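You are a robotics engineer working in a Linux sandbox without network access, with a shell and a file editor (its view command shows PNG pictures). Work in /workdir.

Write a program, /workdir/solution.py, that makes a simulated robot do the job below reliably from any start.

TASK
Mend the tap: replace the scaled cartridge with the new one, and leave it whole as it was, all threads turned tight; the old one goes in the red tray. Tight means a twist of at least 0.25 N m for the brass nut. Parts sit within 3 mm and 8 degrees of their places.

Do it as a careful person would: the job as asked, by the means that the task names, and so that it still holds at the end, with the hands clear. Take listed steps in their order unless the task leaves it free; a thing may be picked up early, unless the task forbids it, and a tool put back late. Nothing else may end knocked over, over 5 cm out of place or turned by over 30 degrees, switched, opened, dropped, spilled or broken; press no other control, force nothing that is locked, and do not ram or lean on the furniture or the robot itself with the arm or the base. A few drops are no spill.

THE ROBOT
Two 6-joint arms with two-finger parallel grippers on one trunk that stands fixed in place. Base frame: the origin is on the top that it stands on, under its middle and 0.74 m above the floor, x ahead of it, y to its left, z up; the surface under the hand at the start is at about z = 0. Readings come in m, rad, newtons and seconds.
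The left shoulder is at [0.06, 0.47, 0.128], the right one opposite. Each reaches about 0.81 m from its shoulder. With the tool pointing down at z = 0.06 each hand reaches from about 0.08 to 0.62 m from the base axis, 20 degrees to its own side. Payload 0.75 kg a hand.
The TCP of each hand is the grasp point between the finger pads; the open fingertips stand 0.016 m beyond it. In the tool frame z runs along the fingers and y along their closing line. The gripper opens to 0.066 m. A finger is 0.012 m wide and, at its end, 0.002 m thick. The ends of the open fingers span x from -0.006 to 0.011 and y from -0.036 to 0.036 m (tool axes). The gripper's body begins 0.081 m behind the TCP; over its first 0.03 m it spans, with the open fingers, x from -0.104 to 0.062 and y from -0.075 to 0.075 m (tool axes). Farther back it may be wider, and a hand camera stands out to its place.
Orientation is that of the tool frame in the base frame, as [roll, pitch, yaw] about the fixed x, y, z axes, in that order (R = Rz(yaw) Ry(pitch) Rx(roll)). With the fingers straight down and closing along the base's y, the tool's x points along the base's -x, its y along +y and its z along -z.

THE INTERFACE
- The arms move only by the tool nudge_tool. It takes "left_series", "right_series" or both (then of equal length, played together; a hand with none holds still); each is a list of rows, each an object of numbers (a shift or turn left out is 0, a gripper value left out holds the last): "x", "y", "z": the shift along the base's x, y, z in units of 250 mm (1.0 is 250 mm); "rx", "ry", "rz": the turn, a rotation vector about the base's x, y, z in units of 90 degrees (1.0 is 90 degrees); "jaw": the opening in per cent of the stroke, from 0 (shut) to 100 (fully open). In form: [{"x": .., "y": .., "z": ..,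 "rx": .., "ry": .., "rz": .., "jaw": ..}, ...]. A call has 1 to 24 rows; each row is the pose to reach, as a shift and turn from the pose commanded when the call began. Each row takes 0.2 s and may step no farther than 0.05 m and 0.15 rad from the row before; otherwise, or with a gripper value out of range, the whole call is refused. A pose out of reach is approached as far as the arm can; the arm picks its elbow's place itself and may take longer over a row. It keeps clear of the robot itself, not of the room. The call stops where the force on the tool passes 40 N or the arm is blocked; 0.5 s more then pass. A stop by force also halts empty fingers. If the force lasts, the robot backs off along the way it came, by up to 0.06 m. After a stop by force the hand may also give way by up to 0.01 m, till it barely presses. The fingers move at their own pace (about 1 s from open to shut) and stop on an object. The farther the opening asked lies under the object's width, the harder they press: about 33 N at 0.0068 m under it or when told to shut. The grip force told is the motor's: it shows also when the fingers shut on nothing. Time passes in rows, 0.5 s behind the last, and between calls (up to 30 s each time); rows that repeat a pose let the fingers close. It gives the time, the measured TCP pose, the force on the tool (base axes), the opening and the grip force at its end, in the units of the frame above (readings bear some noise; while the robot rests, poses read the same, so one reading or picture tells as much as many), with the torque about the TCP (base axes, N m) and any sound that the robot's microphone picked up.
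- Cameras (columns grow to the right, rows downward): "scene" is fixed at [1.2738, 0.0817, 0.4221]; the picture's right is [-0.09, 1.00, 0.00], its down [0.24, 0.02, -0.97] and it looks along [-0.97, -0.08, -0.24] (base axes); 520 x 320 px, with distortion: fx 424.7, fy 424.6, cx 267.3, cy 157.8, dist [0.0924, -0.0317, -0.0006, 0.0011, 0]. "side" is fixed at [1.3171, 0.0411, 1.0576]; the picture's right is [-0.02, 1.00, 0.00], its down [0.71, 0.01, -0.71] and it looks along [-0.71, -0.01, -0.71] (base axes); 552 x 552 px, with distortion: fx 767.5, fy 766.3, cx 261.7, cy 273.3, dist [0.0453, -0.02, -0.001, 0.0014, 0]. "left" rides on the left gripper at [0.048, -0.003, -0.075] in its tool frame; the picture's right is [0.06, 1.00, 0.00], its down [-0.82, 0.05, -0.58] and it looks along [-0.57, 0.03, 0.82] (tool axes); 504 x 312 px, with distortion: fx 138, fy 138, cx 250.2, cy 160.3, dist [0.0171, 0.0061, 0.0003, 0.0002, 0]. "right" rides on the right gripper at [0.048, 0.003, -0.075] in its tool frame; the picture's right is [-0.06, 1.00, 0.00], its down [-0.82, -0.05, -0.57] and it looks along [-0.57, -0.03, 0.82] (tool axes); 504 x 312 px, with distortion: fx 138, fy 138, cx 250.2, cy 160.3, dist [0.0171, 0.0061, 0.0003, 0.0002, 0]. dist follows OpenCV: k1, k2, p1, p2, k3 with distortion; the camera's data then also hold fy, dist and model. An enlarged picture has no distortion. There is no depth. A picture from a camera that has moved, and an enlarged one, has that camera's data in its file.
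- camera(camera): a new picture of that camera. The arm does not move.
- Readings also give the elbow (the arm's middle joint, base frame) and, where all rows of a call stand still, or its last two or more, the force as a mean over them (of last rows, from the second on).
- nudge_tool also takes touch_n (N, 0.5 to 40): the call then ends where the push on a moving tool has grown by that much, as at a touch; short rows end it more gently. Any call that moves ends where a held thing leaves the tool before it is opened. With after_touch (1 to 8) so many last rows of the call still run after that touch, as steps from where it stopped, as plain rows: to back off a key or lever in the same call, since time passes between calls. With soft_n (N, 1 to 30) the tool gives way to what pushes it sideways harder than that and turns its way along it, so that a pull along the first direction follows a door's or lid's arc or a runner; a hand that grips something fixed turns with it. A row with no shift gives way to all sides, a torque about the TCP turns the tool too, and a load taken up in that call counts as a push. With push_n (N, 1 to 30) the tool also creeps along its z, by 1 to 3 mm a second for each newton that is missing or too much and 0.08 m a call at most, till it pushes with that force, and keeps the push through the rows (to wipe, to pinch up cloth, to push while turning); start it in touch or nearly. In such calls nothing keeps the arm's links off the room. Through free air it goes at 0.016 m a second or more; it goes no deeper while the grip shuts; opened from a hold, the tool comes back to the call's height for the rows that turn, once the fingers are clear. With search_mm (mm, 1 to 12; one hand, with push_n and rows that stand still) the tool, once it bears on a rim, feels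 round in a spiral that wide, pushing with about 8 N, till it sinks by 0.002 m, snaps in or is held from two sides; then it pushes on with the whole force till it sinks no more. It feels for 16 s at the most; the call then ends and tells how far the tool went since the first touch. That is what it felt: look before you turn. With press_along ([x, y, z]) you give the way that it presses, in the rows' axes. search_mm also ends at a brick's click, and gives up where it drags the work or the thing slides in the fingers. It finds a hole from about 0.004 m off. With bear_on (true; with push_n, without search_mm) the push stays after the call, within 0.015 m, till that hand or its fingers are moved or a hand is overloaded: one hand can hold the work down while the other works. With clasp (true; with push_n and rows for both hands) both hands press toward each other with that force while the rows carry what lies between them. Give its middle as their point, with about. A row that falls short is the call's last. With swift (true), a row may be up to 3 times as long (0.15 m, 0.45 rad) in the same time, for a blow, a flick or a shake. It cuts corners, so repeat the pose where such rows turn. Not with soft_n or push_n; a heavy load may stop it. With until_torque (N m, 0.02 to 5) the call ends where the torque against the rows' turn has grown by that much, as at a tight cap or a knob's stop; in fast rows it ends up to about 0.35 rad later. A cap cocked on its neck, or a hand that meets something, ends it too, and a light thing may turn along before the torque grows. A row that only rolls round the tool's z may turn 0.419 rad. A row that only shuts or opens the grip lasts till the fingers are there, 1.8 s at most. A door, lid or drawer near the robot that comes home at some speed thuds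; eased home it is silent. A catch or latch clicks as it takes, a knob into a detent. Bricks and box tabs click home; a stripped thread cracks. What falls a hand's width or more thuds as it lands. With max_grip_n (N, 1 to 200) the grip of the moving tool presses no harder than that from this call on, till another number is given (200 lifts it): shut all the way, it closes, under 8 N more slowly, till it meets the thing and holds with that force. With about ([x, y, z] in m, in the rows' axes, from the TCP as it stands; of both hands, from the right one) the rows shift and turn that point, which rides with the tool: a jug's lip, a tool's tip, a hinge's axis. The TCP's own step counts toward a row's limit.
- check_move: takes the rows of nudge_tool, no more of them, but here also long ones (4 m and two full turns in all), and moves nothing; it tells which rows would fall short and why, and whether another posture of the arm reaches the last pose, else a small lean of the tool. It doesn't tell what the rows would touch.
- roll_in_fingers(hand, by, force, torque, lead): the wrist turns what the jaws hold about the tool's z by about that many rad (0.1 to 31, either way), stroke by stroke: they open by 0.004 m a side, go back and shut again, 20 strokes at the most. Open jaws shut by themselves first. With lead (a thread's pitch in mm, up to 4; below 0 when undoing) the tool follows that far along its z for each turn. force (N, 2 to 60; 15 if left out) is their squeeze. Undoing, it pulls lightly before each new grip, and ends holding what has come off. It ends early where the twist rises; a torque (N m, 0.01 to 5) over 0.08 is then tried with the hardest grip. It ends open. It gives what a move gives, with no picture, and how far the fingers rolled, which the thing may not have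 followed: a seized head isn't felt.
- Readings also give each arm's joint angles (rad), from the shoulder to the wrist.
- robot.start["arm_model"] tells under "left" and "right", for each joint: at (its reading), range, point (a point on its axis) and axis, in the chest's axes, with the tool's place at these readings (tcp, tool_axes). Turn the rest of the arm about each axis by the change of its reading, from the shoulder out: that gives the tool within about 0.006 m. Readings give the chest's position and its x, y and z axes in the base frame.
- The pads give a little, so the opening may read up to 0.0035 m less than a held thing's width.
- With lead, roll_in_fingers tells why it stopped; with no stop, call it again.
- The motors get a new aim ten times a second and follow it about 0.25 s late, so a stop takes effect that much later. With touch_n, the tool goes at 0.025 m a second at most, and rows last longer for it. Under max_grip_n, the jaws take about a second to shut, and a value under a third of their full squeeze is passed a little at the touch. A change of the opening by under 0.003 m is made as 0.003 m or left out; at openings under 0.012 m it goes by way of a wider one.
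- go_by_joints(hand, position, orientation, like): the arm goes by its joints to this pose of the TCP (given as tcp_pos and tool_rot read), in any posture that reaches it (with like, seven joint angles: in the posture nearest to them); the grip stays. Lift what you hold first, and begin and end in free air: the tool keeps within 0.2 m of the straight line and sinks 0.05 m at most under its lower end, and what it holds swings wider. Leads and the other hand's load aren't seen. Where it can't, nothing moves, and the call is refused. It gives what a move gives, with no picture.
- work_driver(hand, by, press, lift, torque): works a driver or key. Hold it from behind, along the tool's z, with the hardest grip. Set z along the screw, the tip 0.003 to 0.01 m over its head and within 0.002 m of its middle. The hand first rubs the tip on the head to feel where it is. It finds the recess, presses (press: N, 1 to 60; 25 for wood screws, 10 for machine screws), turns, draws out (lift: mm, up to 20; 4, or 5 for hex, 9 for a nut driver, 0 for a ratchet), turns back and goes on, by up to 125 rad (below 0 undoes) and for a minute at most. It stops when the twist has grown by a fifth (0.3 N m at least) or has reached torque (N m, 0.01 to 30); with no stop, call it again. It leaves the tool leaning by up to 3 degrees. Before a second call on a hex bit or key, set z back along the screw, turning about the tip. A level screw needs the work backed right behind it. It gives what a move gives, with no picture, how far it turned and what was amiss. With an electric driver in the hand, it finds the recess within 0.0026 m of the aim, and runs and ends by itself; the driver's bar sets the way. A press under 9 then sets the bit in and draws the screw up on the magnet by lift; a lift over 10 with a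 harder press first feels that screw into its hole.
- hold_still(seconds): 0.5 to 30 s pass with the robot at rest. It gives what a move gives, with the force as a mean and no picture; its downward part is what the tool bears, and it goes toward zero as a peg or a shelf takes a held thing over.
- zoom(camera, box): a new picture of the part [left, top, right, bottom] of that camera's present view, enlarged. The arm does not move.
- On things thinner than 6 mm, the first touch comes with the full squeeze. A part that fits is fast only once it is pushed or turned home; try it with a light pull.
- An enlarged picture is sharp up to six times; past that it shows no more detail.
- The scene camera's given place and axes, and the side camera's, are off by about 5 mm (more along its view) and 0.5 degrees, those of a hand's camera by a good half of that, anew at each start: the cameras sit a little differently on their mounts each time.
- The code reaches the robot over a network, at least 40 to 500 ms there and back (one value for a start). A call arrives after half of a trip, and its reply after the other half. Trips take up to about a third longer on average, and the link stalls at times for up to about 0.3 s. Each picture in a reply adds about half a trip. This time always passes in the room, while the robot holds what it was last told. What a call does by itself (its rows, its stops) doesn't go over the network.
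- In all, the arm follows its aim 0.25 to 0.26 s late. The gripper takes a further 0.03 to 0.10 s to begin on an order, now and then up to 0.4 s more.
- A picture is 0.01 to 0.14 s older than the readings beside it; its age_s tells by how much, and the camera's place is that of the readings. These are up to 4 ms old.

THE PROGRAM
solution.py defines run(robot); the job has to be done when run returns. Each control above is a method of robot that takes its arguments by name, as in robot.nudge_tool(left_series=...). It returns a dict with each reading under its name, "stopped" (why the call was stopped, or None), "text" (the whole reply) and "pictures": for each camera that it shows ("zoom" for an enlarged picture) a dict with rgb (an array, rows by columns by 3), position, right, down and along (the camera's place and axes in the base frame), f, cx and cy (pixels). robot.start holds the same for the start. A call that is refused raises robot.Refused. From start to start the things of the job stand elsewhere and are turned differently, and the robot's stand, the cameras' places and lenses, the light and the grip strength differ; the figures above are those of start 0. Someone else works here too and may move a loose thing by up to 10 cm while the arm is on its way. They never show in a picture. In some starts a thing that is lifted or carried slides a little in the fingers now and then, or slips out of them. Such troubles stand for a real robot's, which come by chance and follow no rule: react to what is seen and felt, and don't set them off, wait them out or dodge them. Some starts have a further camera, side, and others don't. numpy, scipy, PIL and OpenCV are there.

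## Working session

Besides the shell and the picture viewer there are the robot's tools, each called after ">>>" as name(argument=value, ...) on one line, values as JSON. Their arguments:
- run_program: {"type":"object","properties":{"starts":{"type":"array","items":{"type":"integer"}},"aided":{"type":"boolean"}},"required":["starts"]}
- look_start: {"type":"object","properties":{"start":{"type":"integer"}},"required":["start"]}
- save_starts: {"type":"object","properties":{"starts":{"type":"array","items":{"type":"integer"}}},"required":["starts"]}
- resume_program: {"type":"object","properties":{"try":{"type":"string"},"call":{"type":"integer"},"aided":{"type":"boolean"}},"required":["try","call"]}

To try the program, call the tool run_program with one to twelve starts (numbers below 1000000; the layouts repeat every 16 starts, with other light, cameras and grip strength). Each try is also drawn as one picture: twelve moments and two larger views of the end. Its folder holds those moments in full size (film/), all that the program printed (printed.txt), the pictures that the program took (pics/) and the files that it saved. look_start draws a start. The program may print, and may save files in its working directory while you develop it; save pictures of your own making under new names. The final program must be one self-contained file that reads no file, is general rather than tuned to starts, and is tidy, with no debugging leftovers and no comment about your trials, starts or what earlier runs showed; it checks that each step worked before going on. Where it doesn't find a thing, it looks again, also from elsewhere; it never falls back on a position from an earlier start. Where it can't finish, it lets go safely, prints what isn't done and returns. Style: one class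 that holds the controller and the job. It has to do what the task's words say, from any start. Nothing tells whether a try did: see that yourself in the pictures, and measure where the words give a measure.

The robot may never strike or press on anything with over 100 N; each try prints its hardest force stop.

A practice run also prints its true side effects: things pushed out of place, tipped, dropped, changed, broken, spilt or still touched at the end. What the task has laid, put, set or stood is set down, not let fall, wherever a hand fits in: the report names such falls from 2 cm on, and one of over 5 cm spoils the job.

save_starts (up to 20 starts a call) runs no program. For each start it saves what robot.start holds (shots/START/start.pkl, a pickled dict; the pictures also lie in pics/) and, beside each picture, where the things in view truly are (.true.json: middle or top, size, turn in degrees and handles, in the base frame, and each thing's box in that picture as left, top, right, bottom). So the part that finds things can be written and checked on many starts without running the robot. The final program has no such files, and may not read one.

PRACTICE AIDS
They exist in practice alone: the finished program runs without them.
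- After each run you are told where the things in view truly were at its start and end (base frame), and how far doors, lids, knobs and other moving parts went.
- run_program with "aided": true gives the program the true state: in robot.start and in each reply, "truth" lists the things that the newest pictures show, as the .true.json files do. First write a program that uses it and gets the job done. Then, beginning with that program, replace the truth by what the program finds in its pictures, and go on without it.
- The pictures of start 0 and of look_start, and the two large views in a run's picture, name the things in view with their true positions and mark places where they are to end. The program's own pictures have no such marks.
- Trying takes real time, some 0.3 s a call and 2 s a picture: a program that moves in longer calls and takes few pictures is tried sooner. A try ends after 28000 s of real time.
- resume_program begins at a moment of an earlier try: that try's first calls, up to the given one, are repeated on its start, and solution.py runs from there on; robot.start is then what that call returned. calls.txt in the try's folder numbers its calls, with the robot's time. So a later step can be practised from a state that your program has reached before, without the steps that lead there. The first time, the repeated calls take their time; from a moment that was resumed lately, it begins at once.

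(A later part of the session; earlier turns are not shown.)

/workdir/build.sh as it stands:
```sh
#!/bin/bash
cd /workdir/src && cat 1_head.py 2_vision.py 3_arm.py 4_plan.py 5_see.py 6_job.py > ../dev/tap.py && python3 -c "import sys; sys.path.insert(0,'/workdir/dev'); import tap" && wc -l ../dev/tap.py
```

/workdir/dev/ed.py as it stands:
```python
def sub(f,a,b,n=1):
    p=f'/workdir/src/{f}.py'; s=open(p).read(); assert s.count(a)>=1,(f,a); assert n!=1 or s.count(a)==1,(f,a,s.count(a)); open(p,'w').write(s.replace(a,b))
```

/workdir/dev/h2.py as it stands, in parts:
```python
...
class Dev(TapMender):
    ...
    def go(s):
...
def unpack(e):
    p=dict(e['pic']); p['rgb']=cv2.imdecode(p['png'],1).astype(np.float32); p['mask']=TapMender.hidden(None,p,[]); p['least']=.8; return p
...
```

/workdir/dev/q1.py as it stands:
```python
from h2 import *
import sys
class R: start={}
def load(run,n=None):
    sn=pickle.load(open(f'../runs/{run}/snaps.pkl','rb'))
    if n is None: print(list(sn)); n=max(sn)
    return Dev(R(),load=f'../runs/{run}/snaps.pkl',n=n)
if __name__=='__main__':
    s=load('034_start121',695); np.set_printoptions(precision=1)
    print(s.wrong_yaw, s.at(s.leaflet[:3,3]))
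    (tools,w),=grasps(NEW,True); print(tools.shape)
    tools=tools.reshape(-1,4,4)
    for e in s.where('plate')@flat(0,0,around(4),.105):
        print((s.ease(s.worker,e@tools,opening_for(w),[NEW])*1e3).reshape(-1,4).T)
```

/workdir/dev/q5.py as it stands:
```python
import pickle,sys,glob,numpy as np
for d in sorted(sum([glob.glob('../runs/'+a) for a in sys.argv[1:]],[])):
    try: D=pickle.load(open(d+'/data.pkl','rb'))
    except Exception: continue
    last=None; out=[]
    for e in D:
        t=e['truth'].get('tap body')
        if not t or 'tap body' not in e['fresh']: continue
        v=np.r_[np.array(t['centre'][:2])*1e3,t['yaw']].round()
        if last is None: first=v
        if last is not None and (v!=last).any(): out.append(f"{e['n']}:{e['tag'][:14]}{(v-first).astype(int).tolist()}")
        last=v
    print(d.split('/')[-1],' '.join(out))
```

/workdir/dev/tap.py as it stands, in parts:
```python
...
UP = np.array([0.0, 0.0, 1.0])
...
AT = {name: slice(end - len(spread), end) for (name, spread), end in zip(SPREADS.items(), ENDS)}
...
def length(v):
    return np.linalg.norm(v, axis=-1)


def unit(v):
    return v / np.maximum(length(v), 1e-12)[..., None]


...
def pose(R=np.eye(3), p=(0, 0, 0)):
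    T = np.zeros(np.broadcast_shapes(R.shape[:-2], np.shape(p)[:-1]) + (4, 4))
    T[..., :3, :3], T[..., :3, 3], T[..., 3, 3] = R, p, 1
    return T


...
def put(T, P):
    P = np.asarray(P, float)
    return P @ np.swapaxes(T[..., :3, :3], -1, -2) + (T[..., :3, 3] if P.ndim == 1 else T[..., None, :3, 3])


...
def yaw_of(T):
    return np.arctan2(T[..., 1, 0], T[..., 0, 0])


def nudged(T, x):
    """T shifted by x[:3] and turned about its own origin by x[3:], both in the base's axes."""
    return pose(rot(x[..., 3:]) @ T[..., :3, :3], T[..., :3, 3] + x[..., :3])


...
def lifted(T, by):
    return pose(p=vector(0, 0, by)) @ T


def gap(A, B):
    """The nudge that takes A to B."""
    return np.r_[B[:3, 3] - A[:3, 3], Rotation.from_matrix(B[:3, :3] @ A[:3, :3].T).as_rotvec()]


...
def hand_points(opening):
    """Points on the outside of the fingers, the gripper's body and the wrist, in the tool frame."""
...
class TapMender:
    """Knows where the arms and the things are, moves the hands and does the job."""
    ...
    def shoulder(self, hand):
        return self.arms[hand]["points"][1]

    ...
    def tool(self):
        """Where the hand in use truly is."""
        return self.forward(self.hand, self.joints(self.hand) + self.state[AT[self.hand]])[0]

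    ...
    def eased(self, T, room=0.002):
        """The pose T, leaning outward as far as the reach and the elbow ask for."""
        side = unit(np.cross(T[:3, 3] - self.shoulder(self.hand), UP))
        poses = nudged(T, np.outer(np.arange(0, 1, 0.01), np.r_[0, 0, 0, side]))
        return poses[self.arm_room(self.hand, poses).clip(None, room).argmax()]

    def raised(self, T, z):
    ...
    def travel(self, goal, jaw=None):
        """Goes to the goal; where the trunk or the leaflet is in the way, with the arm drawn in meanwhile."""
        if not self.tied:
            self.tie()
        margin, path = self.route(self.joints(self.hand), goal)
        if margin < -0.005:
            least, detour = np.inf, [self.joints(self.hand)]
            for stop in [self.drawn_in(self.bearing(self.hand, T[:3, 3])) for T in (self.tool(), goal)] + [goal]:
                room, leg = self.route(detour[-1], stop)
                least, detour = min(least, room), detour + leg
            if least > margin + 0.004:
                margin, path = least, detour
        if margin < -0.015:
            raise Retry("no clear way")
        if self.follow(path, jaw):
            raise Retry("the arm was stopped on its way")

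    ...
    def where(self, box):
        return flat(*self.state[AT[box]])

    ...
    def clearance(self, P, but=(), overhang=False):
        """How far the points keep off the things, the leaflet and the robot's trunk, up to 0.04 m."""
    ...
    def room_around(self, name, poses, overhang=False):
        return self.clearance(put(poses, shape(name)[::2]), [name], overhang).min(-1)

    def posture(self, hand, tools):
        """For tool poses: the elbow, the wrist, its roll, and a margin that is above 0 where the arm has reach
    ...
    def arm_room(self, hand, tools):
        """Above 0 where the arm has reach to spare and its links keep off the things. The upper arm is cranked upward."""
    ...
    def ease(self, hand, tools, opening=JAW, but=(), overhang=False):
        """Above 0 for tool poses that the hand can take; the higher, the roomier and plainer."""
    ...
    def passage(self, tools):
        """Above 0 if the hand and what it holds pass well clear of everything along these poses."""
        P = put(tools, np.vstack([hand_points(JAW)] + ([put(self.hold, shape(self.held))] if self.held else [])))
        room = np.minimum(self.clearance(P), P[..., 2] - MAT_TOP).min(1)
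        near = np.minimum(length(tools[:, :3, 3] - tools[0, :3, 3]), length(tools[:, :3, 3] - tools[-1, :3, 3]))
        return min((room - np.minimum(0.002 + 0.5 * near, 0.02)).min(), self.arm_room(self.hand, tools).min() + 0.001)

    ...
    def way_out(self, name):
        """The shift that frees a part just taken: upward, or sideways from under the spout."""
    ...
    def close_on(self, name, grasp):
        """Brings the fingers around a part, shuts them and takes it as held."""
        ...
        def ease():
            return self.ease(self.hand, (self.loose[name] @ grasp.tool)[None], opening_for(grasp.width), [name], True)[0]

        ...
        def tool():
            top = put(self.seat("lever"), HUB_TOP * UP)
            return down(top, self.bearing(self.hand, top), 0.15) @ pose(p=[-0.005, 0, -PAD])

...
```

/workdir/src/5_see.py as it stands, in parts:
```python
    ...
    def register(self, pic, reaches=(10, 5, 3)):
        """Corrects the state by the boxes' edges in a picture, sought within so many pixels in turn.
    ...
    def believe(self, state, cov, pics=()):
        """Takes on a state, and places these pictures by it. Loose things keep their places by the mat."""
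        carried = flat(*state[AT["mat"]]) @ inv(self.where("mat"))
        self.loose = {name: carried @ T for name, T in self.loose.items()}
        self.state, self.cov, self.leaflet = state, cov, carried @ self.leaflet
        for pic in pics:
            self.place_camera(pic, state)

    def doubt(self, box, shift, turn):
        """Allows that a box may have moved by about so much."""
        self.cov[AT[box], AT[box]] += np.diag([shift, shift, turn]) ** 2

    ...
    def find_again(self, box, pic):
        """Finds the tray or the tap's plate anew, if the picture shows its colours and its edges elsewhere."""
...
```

```bash
cd /workdir/dev; export OMP_NUM_THREADS=1 OPENBLAS_NUM_THREADS=1; python3 - <<'E'
from ed import sub
sub('3_arm','''        side = unit(np.cross(T[:3, 3] - self.shoulder(self.hand), UP))
        poses = nudged(T, np.outer(np.arange(0, 1, 0.01), np.r_[0, 0, 0, side]))
        return poses[self.arm_room(self.hand, poses).clip(None, room).argmax()]
''','''        side, leans = unit(np.cross(T[:3, 3] - self.shoulder(self.hand), UP)), np.arange(0, 1, 0.01)
        poses = nudged(T, np.outer(leans, np.r_[0, 0, 0, side]))
        reach = self.posture(self.hand, poses)[3].clip(None, 0)
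        return poses[(self.arm_room(self.hand, poses).clip(None, room) + reach - 0.02 * leans).argmax()]
''')
sub('3_arm','''        if margin < -0.015:
''','''        if margin < min(self.passage(self.tool()[None]), 0) - 0.015:
''')
E
../build.sh; cat > q9.py <<'E'
# how does the new eased() differ from the old over the logged tool poses?
from q4 import *
import glob
def old(s,T,room=.002):
    side=unit(np.cross(T[:3,3]-s.shoulder(s.hand),UP)); poses=nudged(T,np.outer(np.arange(0,1,.01),np.r_[0,0,0,side]))
    return poses[s.arm_room(s.hand,poses).clip(None,room).argmax()]
for run in sorted(glob.glob('../runs/047*')):
    run=run.split('/')[-1]; sn=sorted(pickle.load(open(f'../runs/{run}/snaps.pkl','rb'))); s=load(run,sn[3]); L=pickle.load(open(f'../runs/{run}/log.pkl','rb')); out=[]; n=0
    for l in L[20::2]:
        s.hand=l[3]
        for dz in(0.03,.1):
            T=lifted(l[4],dz); a,b=old(s,T),s.eased(T); n+=1
            d=length(gap(a,b)[3:])
            if d>.03: out.append('%.2f:%.0f>%.2f:%.0f'%(length(gap(T,a)[3:]),s.arm_room(s.hand,a[None])[0]*1e3,length(gap(T,b)[3:]),s.arm_room(s.hand,b[None])[0]*1e3))
    print(run,n,len(out),' '.join(out[:7]))
E
python3 q9.py; grep -vE "reg |spin" ../runs/047_start225/full.txt | awk '/put_on lever/,0' | cut -c1-150; python3 q5.py '047_start225'
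```

```text
1867 ../dev/tap.py
047_start224 344 0 
047_start225 360 0 
047_start226 302 0 
047_start227 418 0 
047_start228 404 0 
047_start231 410 0 
047_start233 448 0 
047_start235 376 0 
047_start237 104 4 0.15:-14>0.00:-14 0.88:-11>0.00:-14 0.15:-14>0.00:-14 0.87:-11>0.00:-14
047_start239 502 0 
047_start245 318 0 
047_start246 298 0 
[446 807s] ===== put_on lever
[452 817s] locate lever [0.6, 0.52] [136  90  24] tilt 0/0 err [-1.5 -3.3 -0.5] yaw 2
[455 820s] locate lever [0.61, 0.49] [137  91  24] tilt 0/0 err [-2.2 -3.6 -0.5] yaw 2
[460 829s] closed on lever r [129.3  79.5  29.5] tilt [-2.3 -8.2] hd -106 F [0.9, 1.4, -0.1] Mz -0.07 w 0.0446
[462 832s] hold lever [0.75, 0.75] d [-0.  -0.3] 0.0 tilt 0/0 err [-1.9 -2.7 -0.1] yaw 2
[464 837s] DROP lever [137  89  99]
dropped lever; trying again
[466 837s] search lever [137  89  99]
[474 853s] suspects: truth [150 104  26] tilt 0 rank 1 off 4 
[483 868s] examine lever 0.79 spot [130  77  28] tilt 0/0 err [-1.8 -2.9 -1.5] yaw 1
[486 882s] locate lever [0.17, 0.22]
the lever isn't where it was; trying again
[488 882s] search lever [138  89  23]
[495 899s] suspects: truth [143  37  26] tilt 0 rank 4 off 3 
[504 913s] examine lever 0.78 spot [117  11  28] tilt 0/0 err [-1.5 -1.6 -2.4] yaw 1
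[507 922s] locate lever [0.76, 0.49] [127  23  24] tilt 0/0 err [-0.6 -2.5 -0.7] yaw -1
[510 926s] locate lever [0.67, 0.49] [126  23  24] tilt 0/0 err [-0.1 -3.1 -0.5] yaw 0
[514 933s] closed on lever r [115.   11.   30.1] tilt [8.6 0.6] hd 4 F [-0.1, 0.9, 0.0] Mz -0.01 w 0.0446
[516 938s] hold lever [0.76, 0.78] d [-0.  -0.7] 0.0 tilt 1/1 err [-5.9 -9.2  0.5] yaw 3
[521 946s] hold lever [0.46, 0.81, 0.87, 0.87] d [-8.7 -0.2] -29.3 tilt 29/26 err [-5.8 -5.6  2.4] yaw 5
the lever has swung in the fingers; trying again
[527 958s] hold lever [0.79, 0.84] d [1.3 0.5] 4.3 tilt 4/6 err [ -5.2 -14.2   1.1] yaw 3
[528 961s] let go lever tilt 0 r [128.9  77.2  31.2] tilt [-16.1  -4. ] hd 16 F [-2.8, -1.7, 15.5] Mz -0.11 w 0.0446
[533 967s] find_again plate [0. 0.]
[534 967s] locate lever [0.84, 0.65] [136  91  24] tilt 0/0 err [ -5.2 -13.5  -0.5] yaw 4
[538 976s] locate lever [0.61, 0.54] [137  91  24] tilt 0/0 err [ -5.9 -13.8  -0.5] yaw 5
[540 979s] find_again plate [0. 0.]
[541 979s] locate lever [0.6, 0.5] [137  92  24] tilt 0/0 err [ -6.2 -14.   -0.5] yaw 4
[546 988s] closed on lever r [130.2  78.6  31. ] tilt [-1.8 -8.6] hd -104 F [-0.3, 0.3, 0.3] Mz 0.01 w 0.0446
[548 990s] hold lever [0.75, 0.78] d [-0.2 -0.6] 0.0 tilt 0/0 err [ -6.5 -14.4   0.3] yaw 5
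[552 1000s] hold lever [0.7, 0.78] d [-1.2  0.1] -3.4 tilt 3/3 err [-5.3 -2.3 -0.4] yaw 4
[556 1004s] hold lever [0.79, 0.79] d [0.  0.1] -0.0 tilt 0/1 err [-5.6 -2.4 -0.3] yaw 4
[565 1025s] lowered lever high 4.0 calls 9 r [  1.5   3.  148.4] tilt [-5.1 -1.3] hd -166 F [-3.0, -3.3, -3.4] Mz -0.01 w 0.0449
[565 1025s] let go lever tilt 0 r [  1.5   3.  148.4] tilt [-5.1 -1.3] hd -166 F [-3.0, -3.3, -3.4] Mz -0.01 w 0.0449
[571 1031s] seen lever 0.81 rise 1.6 tilt 0/0 err [-1.6 -0.7 -0.2] yaw 3
[571 1031s] ===== push_lever_home
[573 1031s] leaflet err [-9.4  3.9] 1.5
[580 1047s] TEXT nudge_tool ['heard: snap']
[581 1049s] bore 24 r [ -0.4  -0.5 164.1] tilt [-1.4 -8.2] hd -94 F [3.5, 2.8, 3.8] Mz 0.01 w 0.0
[582 1051s] ===== stand_aside
The tap is mended.
047_start225 389:tighten_nut[-1, -1, 0] 398:tighten_nut[0, -1, 1] 516:hold lever[-4, -2, 3] 519:hold lever[-5, -3, 4] 570:hold lever[-4, -2, 4]
```

```bash
cd /workdir/dev; export OMP_NUM_THREADS=1 OPENBLAS_NUM_THREADS=1; cat > q8.py <<'E'
from q4 import *
np.set_printoptions(precision=1,suppress=True)
run='047_start225'; s=load(run,488); L=pickle.load(open(f'../runs/{run}/log.pkl','rb')); D=pickle.load(open(f'../runs/{run}/data.pkl','rb'))
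for l in L:
    if 510<=l[0]<=522: print(l[0],s.at(l[4][:3,3]),'lean %.2f'%np.arccos(-l[4][2,2]),l[5],l[6])
ims=[]
for e in D:
    if e['n'] in(509,510,516,519,520,521): 
        print(e['n'],e['kind'],e['truth']['tap lever']['centre'],e['truth']['tap lever']['yaw'],e['truth']['tap lever']['tilt'],e['truth']['tap body']['centre'],e['truth']['tap body']['yaw'])
        ims.append(cv2.resize(unpack(e)['rgb'].astype(np.uint8),(504,312)))
cv2.imwrite('/workdir/v/a.png',np.vstack([np.hstack(ims[i:i+2]) for i in range(0,len(ims)-1,2)])[...,::-1])
E
python3 q8.py
```

```text
511 [124  11  69] lean 0.15 0.0617 [0.4, -0.3, 0.5]
512 [114  12  29] lean 0.15 0.0617 [-0.2, -0.5, 0.0]
513 [115  12  30] lean 0.15 0.0617 [-1.0, -0.2, 0.0]
514 [115  12  30] lean 0.15 0.0446 [-0.1, 0.9, 0.0]
515 [142  22  33] lean 0.14 0.0446 [11.8, 8.7, -3.0]
517 [120  18 169] lean 0.14 0.0446 [4.4, 6.1, 0.7]
518 [ -2   2 164] lean 0.15 0.0446 [-2.6, -2.3, -3.2]
509 wide [0.325, -0.02, 0.026] -175.0 0 [0.433, -0.073, 0.054] 136.0
510 zoom [0.325, -0.02, 0.026] -175.0 0 [0.433, -0.073, 0.054] 136.0
516 zoom [0.298, -0.008, 0.028] -176.0 1 [0.429, -0.074, 0.054] 138.0
519 wide [0.428, -0.068, 0.17] 137.0 26 [0.428, -0.075, 0.054] 139.0
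520 zoom [0.428, -0.068, 0.17] 137.0 26 [0.428, -0.075, 0.054] 139.0
521 zoom [0.428, -0.067, 0.17] 137.0 26 [0.428, -0.075, 0.054] 139.0
```

View /workdir/v/a.png

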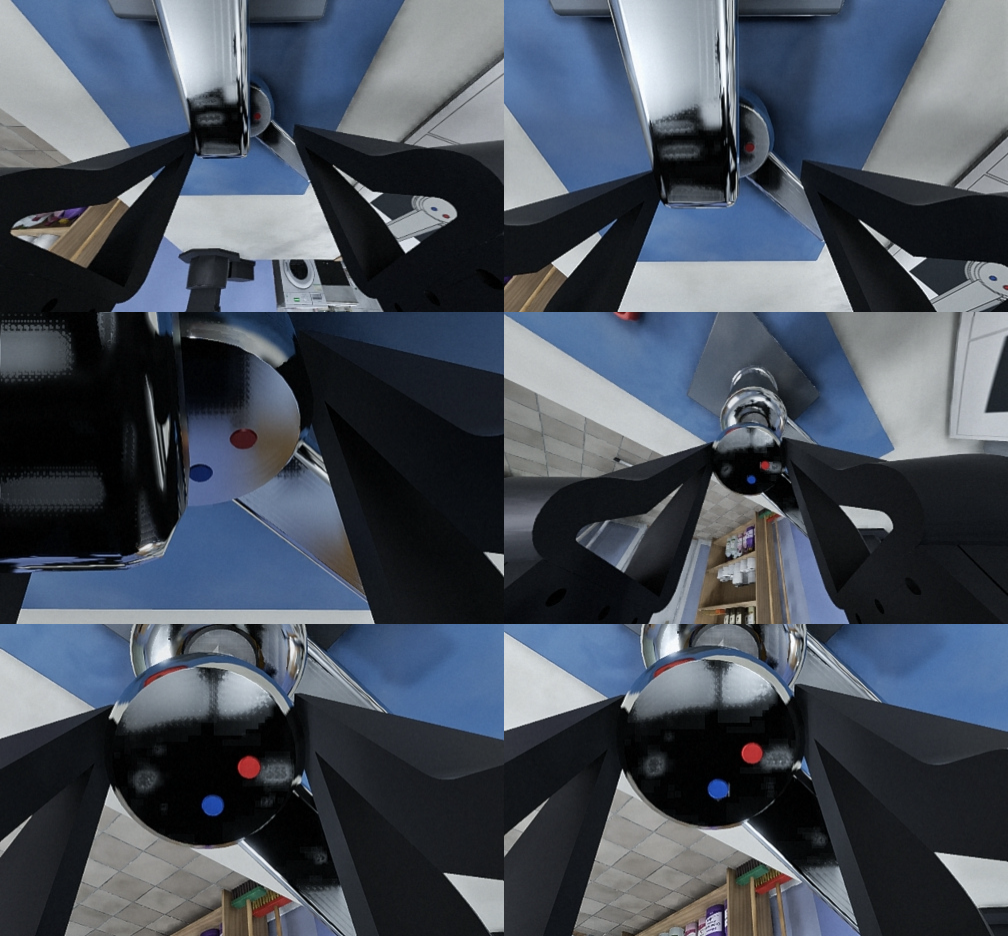

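```bash
cd /workdir/dev; export OMP_NUM_THREADS=1 OPENBLAS_NUM_THREADS=1; python3 - <<'E'
from ed import sub
sub('4_plan','''        along = self.room_around(name, pose(p=np.linspace(0.003 * UP, shifts, 6)) @ T, True).min(0)
        after = self.room_around(name, pose(p=shifts) @ T) - 0.004
        hand = self.ease(self.hand, pose(p=shifts) @ self.tool(), self.held_width)
        return shifts[(along.clip(None, 0.002) + after.clip(None, 0) + hand.clip(None, 0) - 0.01 * length(shifts)).argmax()]''',
'''        moving = np.vstack([P, put(self.tool(), hand_points(self.held_width))])
        along = self.clearance(moving + np.linspace(0.003 * UP, shifts, 8)[..., None, :], overhang=True).min((0, 2))
        after = self.room_around(name, pose(p=shifts) @ T) - 0.004
        hand = self.ease(self.hand, pose(p=shifts) @ self.tool(), self.held_width)
        return shifts[(along.clip(None, 0.004) + after.clip(None, 0) + hand.clip(None, 0) - 0.01 * length(shifts)).argmax()]''')
sub('5_see','''        """Finds the tray or the tap's plate anew, if the picture shows its colours and its edges elsewhere."""''',
'''        """Finds the tray or the tap's plate anew, if the picture shows its edges near by or where its colours are."""''')
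sub('5_see','''            self.state[AT[box]] = *T[:2, 3], yaw_of(T)
            self.doubt(box, 0.006, 0.1)
            agreed, in_view = self.register(pic)[box]
            if agreed < max(0.5 * in_view, 25):
                self.believe(state, cov, [pic])
''','''            self.state[AT[box]] = *T[:2, 3], yaw_of(T)
        self.doubt(box, 0.006, 0.1)
        agreed, in_view = self.register(pic)[box]
        if agreed < max(0.5 * in_view, 25):
            self.believe(state, cov, [pic])
''')
sub('6_job','''        self.close_on(name, grasp)
        start = self.tool()
        if not self.pull_to''','''        if self.room_around(name, self.loose[name]) < 0.003:
            self.doubt("plate", 0.002, 0.03)
        self.close_on(name, grasp)
        start = self.tool()
        if not self.pull_to''')
E
../build.sh; cat > q8.py <<'E'
from q4 import *
np.set_printoptions(precision=1,suppress=True)
run='047_start225'; s=load(run,488); L=pickle.load(open(f'../runs/{run}/log.pkl','rb')); D=pickle.load(open(f'../runs/{run}/data.pkl','rb'))
e=[e for e in D if e['n']==516][0]; s.state=e['state']; s.held='lever'; s.hold=e['hold']; s.held_width=.0446; s.lost={}; s.loose=e['loose']
T=[l for l in L if l[0]==514][0][4]; s.tool=lambda:T
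print(s.way_out('lever')@s.where('plate')[:3,:3]*1e3)
# how often is find_again called, and what does the new one do on those pictures?
import glob
for run in sorted(glob.glob('../runs/04[267]*')):
    run=run.split('/')[-1]
    try: t=open(f'../runs/{run}/full.txt').read()
    except Exception: continue
    print(run[4:],t.count('find_again tray'),t.count('find_again plate'),end=' | ')
E
python3 q8.py
```

```text
1870 ../dev/tap.py
[40.  -0.3  4. ]
start200 1 1 | start201 1 0 | start202 1 3 | start203 0 4 | start204 0 8 | start205 0 0 | start206 0 8 | start208 0 2 | start210 0 3 | start213 1 0 | start214 0 0 | start211 1 1 | start212 1 0 | start215 1 0 | start216 0 2 | start217 0 1 | start218 0 4 | start219 0 0 | start220 0 3 | start222 2 5 | start223 2 6 | start229 0 2 | start230 2 3 | start224 0 0 | start225 0 2 | start226 0 0 | start227 2 8 | start228 1 3 | start231 2 5 | start233 0 5 | start235 0 2 | start237 0 0 | start239 1 12 | start245 0 0 | start246 2 0 | 
```

```bash
cd /workdir/dev; export OMP_NUM_THREADS=1 OPENBLAS_NUM_THREADS=1; cat > q10.py <<'E'
from q1 import *
import glob,re
from multiprocessing import Pool
def one(run):
    try: t=open(f'../runs/{run}/full.txt').read()
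    except Exception: return ''
    ev=[(int(m[1]),m[2]) for m in re.finditer(r'\[(\d+) \d+s\] find_again (\w+)',t)]
    if not ev: return ''
    sn=sorted(pickle.load(open(f'../runs/{run}/snaps.pkl','rb'))); D={e['n']:e for e in pickle.load(open(f'../runs/{run}/data.pkl','rb')) if e['kind']=='wide'}; out=[]
    for n,box in ev:
        e=D[n]; s=load(run,max(k for k in sn if k<=n)); s.say=lambda*a:None; s.aided=False
        for k in('state','held','hold','on_tap','loose','lost','leaflet'): setattr(s,k,e[k])
        pic=unpack(e); s.hand=pic['camera']; s.last_joints[s.hand]=pic['q']; s.joints=lambda h:pic['q']
        a=TapMender.register(s,pic)[box]; b=s.where(box); T0=inv(b)@s.tool()
        TapMender.find_again(s,box,pic); d=gap(b,s.where(box))
        if length(d)>1e-9: out.append(f"{run} {n} {box} {e['tag']} {a} moved {d[:2]*1e3} {np.degrees(d[5]):.1f} tool {gap(T0,inv(s.where(box))@s.tool())[:3]*1e3} now {TapMender.register(s,pic)[box]}\n")
    return ''.join(out)
print(''.join(Pool(2).map(one,[r.split('/')[-1] for r in sorted(glob.glob('../runs/04[0267]*'))])))
E
time python3 q10.py
```

```text
040_start185 42 tray locate new cartridge (16, 27) moved [ 5.2 -3.6] -1.0 tool [9.6 6.2 0.5] now (28, 28)
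040_start186 514 tray seat nut (0, 30) moved [-131.8  -34.6] 81.1 tool [-300.2  -97.6    0.1] now (29, 54)
040_start186 521 tray seat nut (0, 32) moved [-133.9  -31.4] 79.6 tool [-295.6  -97.6    0.1] now (34, 55)
040_start186 752 tray locate dome (0, 35) moved [-140.2  -43.2] 78.5 tool [ -3.7 -38.5   0. ] now (33, 36)
040_start187 438 tray tighten_nut (5, 45) moved [0.2 1.9] 1.8 tool [-1.9 -3.9 -0. ] now (30, 45)
040_start198 181 tray examine nut (14, 74) moved [3.  2.5] -0.2 tool [-3.7  1.1  0. ] now (40, 76)
042_start202 123 tray seat nut (23, 82) moved [4.2 3.7] 0.1 tool [ 0.5  5.4 -0.1] now (49, 83)
042_start213 175 tray locate old cartridge (13, 74) moved [1.9 2.9] -0.3 tool [-3.2 -0.7  0. ] now (61, 73)
046_start211 298 tray tighten_nut (8, 47) moved [-0.9  2.3] 2.9 tool [-3.7 -7.9 -0. ] now (32, 47)
046_start215 398 tray tighten_nut (7, 44) moved [0.7 1.9] 0.8 tool [-1.3 -0.5  0. ] now (37, 44)
046_start222 59 tray take_off (8, 38) moved [3.3 0.6] 0.3 tool [1.9 2.  0.1] now (34, 36)
046_start223 529 tray hold lever (2, 33) moved [4.2 0.6] 0.8 tool [2.3 0.9 0.1] now (32, 31)
046_start223 534 tray hold lever (3, 32) moved [4.3 0.3] 0.6 tool [2.7 1.2 0. ] now (33, 31)
046_start230 60 tray search lever (1, 65) moved [0. 6.] 0.5 tool [-5.2 -4.8  0. ] now (63, 64)
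046_start230 72 tray locate lever (1, 44) moved [0.3 2.8] 1.0 tool [-5.2 -2.8  0.1] now (42, 43)
047_start228 512 tray tighten_nut (7, 42) moved [0.5 2.5] 1.1 tool [-1.9 -1.1  0. ] now (35, 42)
047_start231 596 tray hold dome (3, 42) moved [3.7 1.1] 0.1 tool [1.9 3.2 0.1] now (41, 42)
047_start231 599 tray hold dome (5, 42) moved [3.4 1.3] 0.4 tool [1.3 2.1 0. ] now (40, 42)
047_start239 694 tray locate dome (4, 34) moved [1.1 3.2] -0.1 tool [-1.9  3.   0. ] now (31, 32)
047_start246 215 tray examine old cartridge (17, 84) moved [4.8 3. ] -0.4 tool [-5.1  1.3  0.3] now (80, 84)
047_start246 231 tray hold old cartridge (7, 52) moved [3.5 1.3] -0.1 tool [-3.1  1.7  0.1] now (51, 51)

real	0m38.173s
user	1m3.162s
sys	0m9.329s
```

```bash
cd /workdir; cat > solution.py <<'E'
import sys; sys.path.insert(0,'/workdir/dev')
from h2 import *
class D(Dev):
    def steps(s): return super().steps()[:2]
def run(robot): D(robot,load='/workdir/runs/047_start237/snaps.pkl',n=153).go()
E
```

```text
(no output)
```

>>> resume_program(try="047_start237", call=153, aided=true)

```text
start 237: the program ran to its end; ended at 577 s after 164 calls; force stops 0; side effects: none; picture: runs/048_start237/film.png
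truly, at the start (base frame, m): new cartridge middle [0.344, 0.043, 0.039], turned -31.0 degrees; cover dome middle [0.453, -0.092, 0.104], turned 135.0 degrees; tap lever middle [0.427, -0.066, 0.14], turned 135.0 degrees; red tray top [0.559, -0.233, 0.012], turned 135.0 degrees; tap leaflet middle [0.298, -0.248, 0.133], turned 135.0 degrees; tap body middle [0.433, -0.072, 0.054], turned 135.0 degrees; blue work mat middle [0.445, -0.078, 0.004], turned 135.0 degrees; red tray middle [0.559, -0.233, 0.018], turned 135.0 degrees
truly, at the end (base frame, m): new cartridge middle [0.344, 0.043, 0.039], turned -31.0 degrees; cover dome middle [0.292, -0.067, 0.024], turned 104.0 degrees; brass nut middle [0.161, 0.034, 0.01], turned 7.0 degrees; tap lever middle [0.269, 0.04, 0.026], turned 73.0 degrees; scaled cartridge middle [0.556, -0.239, 0.043], turned 105.0 degrees; red tray top [0.56, -0.235, 0.012], turned 136.0 degrees; red tray middle [0.56, -0.235, 0.018], turned 136.0 degrees; tap body middle [0.433, -0.073, 0.054], turned 134.0 degrees; tap leaflet middle [0.298, -0.248, 0.133], turned 135.0 degrees; blue work mat middle [0.445, -0.078, 0.004], turned 135.0 degrees; green draining board middle [0.349, -0.265, -0.138], turned 45.0 degrees
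the nut is to be taken another way
The tap is mended.
[317 577s] end; cpu 32 s
```

```bash
cd /workdir; cut -c1-150 runs/048_start237/full.txt; cat > solution.py <<'E'
import sys; sys.path.insert(0,'/workdir/dev')
from h2 import *
def run(robot): Dev(robot,load='/workdir/runs/047_start225/snaps.pkl',n=488).go()
E
```

```text
[153 284s] ===== take_off nut
[155 284s] search nut [-46  33 171]
[163 298s] suspects: truth [-92  67  18] tilt 180 rank 0 off 1 
[172 310s] examine nut 0.89 spot [-91  67  28] tilt 180/180 err [-0.5 -1.4 -0. ]
[175 321s] locate nut [0.85] [-94  69  19] tilt 179/180 err [ 0.4 -2.5  1. ]
[178 323s] locate nut [0.88] [-95  69  19] tilt 179/180 err [ 0.7 -3.   1.4]
[181 328s] closed on nut r [-97.4  68.1  28.1] tilt [16.6  1.8] hd 4 F [-0.6, -0.3, -0.1] Mz -0.02 w 0.0484
[183 330s] hold nut [0.86, 0.85] d [-0.7  0.5] -0.2 tilt 179/180 err [ 0.5 -2.1  0.7]
[189 347s] hold nut [0.85, 0.85] d [ 0.4 -0.7] 0.4 tilt 179/179 err [0.1 0.8 0. ]
[190 349s] let go nut tilt 180 r [357.5  82.5  18.6] tilt [ -8.2 -14.7] hd -120 F [-0.3, 0.8, 9.9] Mz 0.02 w 0.0484
[194 355s] search nut [355  80  10]
[200 367s] suspects: truth [355  80  10] tilt 180 rank 0 off 1 (stale)
[207 380s] reg BAD [0. 0. 0.] [(0, 2), (0, 0), (0, 0)]
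[209 380s] examine nut 0.89 spot [355  81  20] tilt 178/180 err [0.6 1.6 1.1] (stale)
[214 399s] reg  [0.5 2.7 3.9] [(72, 103), (82, 78), (55, 69)]
[223 417s] locate nut [0.85] [356  75   9] tilt 179/180 err [ 3.5  3.5 -1.1] (stale)
the nut is to be taken another way; trying again
[228 428s] reg  [-1.4  2.5 -0.2] [(25, 26), (0, 0), (0, 0)]
[229 428s] locate nut [0.89] [357  77  12] tilt 179/180 err [0.6 3.1 2. ] (stale)
[232 430s] locate nut [0.89] [357  76  12] tilt 178/180 err [1.4 3.8 2. ] (stale)
[235 434s] closed on nut l [354.3  80.4  23.8] tilt [ 22.1 -25.4] hd 130 F [1.0, 1.7, -0.1] Mz -0.01 w 0.0481
[237 436s] hold nut [0.88, 0.89] d [ 0.6 -1.1] -1.3 tilt 180/179 err [1.8 3.  2. ]
[240 447s] reg  [-2.9  1.4  3.4] [(15, 18), (0, 0), (0, 0)]
[241 447s] hold nut [0.95, 0.95] d [-0.2  2. ] -0.1 tilt 90/89 err [ 1.5 -1.4 -0.6]
[242 449s] let go nut tilt 90 l [323.5 -31.   29.5] tilt [-23.7 -40.4] hd -120 F [-1.0, -0.3, 3.5] Mz 0.09 w 0.0481
[246 455s] search nut [317 -41  25]
[254 474s] suspects: truth [318 -41  25] tilt 90 rank 0 off 3 
[263 487s] examine nut 0.86 spot [316 -39  20] tilt 90/90 err [1.  0.1 0.3]
[266 502s] reg  [ 1.4  1.1 -2.2] [(30, 30), (0, 0), (0, 0)]
[267 502s] locate nut [0.9] [317 -42  25] tilt 91/90 err [ 1.3  0.3 -0.5]
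[270 505s] locate nut [0.91] [317 -42  24] tilt 90/90 err [ 1.6  0.6 -0.7]
[274 512s] closed on nut l [310.5 -51.6  29.2] tilt [26.4 39.4] hd 67 F [-1.4, -0.3, -0.9] Mz 0.02 w 0.0488
[276 514s] hold nut [0.94, 0.94] d [-0.   0.1] 0.4 tilt 90/90 err [ 1.3  1.3 -0.1]
[281 529s] hold nut [0.94, 0.94] d [0. 0.] 0.0 tilt 0/1 err [0.8 0.7 0.8]
[282 531s] let go nut tilt 1 l [294.8 115.   23. ] tilt [-0.3 32.6] hd -90 F [1.5, 0.5, 6.1] Mz -0.11 w 0.0488
[288 536s] locate nut [0.83] [294 121  11] tilt 0/0 err [0.8 0.3 1. ]
[288 536s] ===== take_off old cartridge
[297 550s] seen old cartridge 0.50 rise -0.1 tilt 0/0 err [ 0.4 -0.4 -0.1] yaw 0
[302 556s] closed on old cartridge r [ -0.1   1.6 137.5] tilt [-0.1 -8.5] hd -90 F [-1.8, -3.6, -0.8] Mz -0.03 w 0.0079
[304 559s] hold old cartridge [0.64, 0.65] d [ 0.6 -1.6] -0.9 tilt 1/0 err [-0.1 -0.2  0.8] yaw 0
[308 566s] hold old cartridge [0.67, 0.68] d [-0.1 -0.3] -0.4 tilt 0/1 err [-0.3 -1.4  1.5] yaw 0
[309 569s] let go old cartridge tilt 0 r [-178.3   28.8   75. ] tilt [-3.8 -6.4] hd -120 F [2.2, -0.7, 12.1] Mz -0.04 w 0.0079
[315 574s] locate old cartridge [0.68] [-178   28   39] tilt 0/0 err [ 0.4 -1.5 -0. ] yaw 1
The tap is mended.
```

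>>> resume_program(try="047_start225", call=488, aided=true)

```text
start 225: the program ran to its end; ended at 1000 s after 66 calls; force stops 0; side effects: none; picture: runs/049_start225/film.png
truly, at the start (base frame, m): new cartridge middle [0.308, 0.102, 0.039], turned -44.0 degrees; cover dome middle [0.453, -0.092, 0.104], turned 135.0 degrees; tap lever middle [0.427, -0.066, 0.14], turned 135.0 degrees; red tray top [0.559, -0.233, 0.012], turned 135.0 degrees; tap leaflet middle [0.172, -0.22, 0.133], turned 129.0 degrees; tap body middle [0.433, -0.072, 0.054], turned 135.0 degrees; blue work mat middle [0.445, -0.078, 0.004], turned 135.0 degrees; red tray middle [0.559, -0.233, 0.018], turned 135.0 degrees
truly, at the end (base frame, m): new cartridge middle [0.453, -0.092, 0.105], turned -44.0 degrees; cover dome middle [0.453, -0.092, 0.104], turned 118.0 degrees; tap lever middle [0.428, -0.067, 0.14], turned 135.0 degrees; scaled cartridge middle [0.562, -0.229, 0.043], turned 135.0 degrees; red tray top [0.559, -0.234, 0.012], turned 135.0 degrees; tap leaflet middle [0.172, -0.22, 0.133], turned 129.0 degrees; charcoal towel middle [0.089, -0.709, 0.408], its own corners [[0.239, -0.838, 0.268], [-0.034, -0.573, 0.265], [-0.055, -0.581, 0.271], [0.202, -0.849, 0.265]], 9% lying open; tap body middle [0.433, -0.073, 0.054], turned 136.0 degrees; yellow t-shirt middle [0.348, -0.652, 0.036], its own corners (two of the hem, then the upper outer ends) [[0.398, -0.581, 0.006], [0.357, -0.649, 0.005], [0.244, -0.616, 0.005], [0.441, -0.664, 0.005]], the middle of its top edge [0.265, -0.696, 0.006], 20% lying open; washing tub middle [0.342, -0.645, 0.043], turned 135.0 degrees; red tray middle [0.559, -0.234, 0.018], turned 135.0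 degrees
The tap is mended.
[554 1000s] end; cpu 11 s
```

```bash
cd /workdir; cut -c1-150 runs/049_start225/full.txt
```

```text
[488 884s] ===== put_on lever
[490 884s] search lever [138  89  23]
[497 899s] suspects: truth [143  37  26] tilt 0 rank 4 off 16 
[506 914s] examine lever 0.80 spot [117  11  28] tilt 0/0 err [-0.8 -0.6 -3.2] yaw -0
[509 926s] find_again tray [0. 0.]
[510 926s] locate lever [0.55, 0.51] [128  23  24] tilt 0/0 err [-1.2 -2.2 -0.5] yaw -0
[513 929s] locate lever [0.63, 0.48] [127  23  24] tilt 0/0 err [-0.9 -3.2 -0.4] yaw 1
[518 938s] closed on lever r [119.1  14.2  30.9] tilt [ -7.  -15.2] hd -116 F [0.6, 1.1, -0.3] Mz -0.02 w 0.0446
[520 942s] hold lever [0.8, 0.81] d [ 0.1 -0.6] 0.0 tilt 0/0 err [-0.9 -2.8  0.5] yaw 1
[524 952s] hold lever [0.64, 0.67] d [-0.   0.2] 0.0 tilt 1/1 err [-0.1 -1.5  1.1] yaw 1
[528 956s] hold lever [0.62, 0.66] d [ 0.3 -0.5] 0.0 tilt 0/1 err [-0.8 -1.2  1. ] yaw 1
[533 965s] lowered lever high 1.6 calls 5 r [  1.4   0.4 145.6] tilt [-16.7  -4.7] hd -166 F [-0.2, 0.0, 1.8] Mz -0.01 w 0.0446
[533 965s] let go lever tilt 1 r [  1.4   0.4 145.6] tilt [-16.7  -4.7] hd -166 F [-0.2, 0.0, 1.8] Mz -0.01 w 0.0446
[539 971s] seen lever 0.82 rise 1.6 tilt 0/0 err [-0.9 -0.8 -0.3] yaw 1
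[539 971s] ===== push_lever_home
[541 971s] leaflet err [-4.6  2.6] 0.0
[548 988s] TEXT nudge_tool ['heard: snap']
[549 989s] bore 24 r [  0.2  -0.6 164.8] tilt [-1.2 -7.9] hd -92 F [-2.6, -2.7, -2.2] Mz -0.03 w 0.0
[550 991s] ===== stand_aside
The tap is mended.
```

```bash
cd /workdir && ./build.sh && cp dev/tap.py solution.py && python -c "import ast;ast.parse(open('solution.py').read())" && wc -l solution.py && grep -n "open(\|pickle\|truth\|/workdir" solution.py | head -20; tail -20 solution.py
```

```text
1870 ../dev/tap.py
1870 solution.py
                ("take the hands away", self.stand_aside)]

    def mend(self):
        steps = self.steps()
        try:
            while steps:
                self.attempt(*steps[0][1:])
                steps.pop(0)
            print("The tap is mended.")
        except GiveUp as reason:
            print(f"Stopped: {reason}. Not done: {', '.join(step[0] for step in steps)}.")
            with suppress(Retry, GiveUp):
                self.free_hand()
            with suppress(Retry):
                if self.hand:
                    self.stand_aside()


def run(robot):
    TapMender(robot).mend()
```

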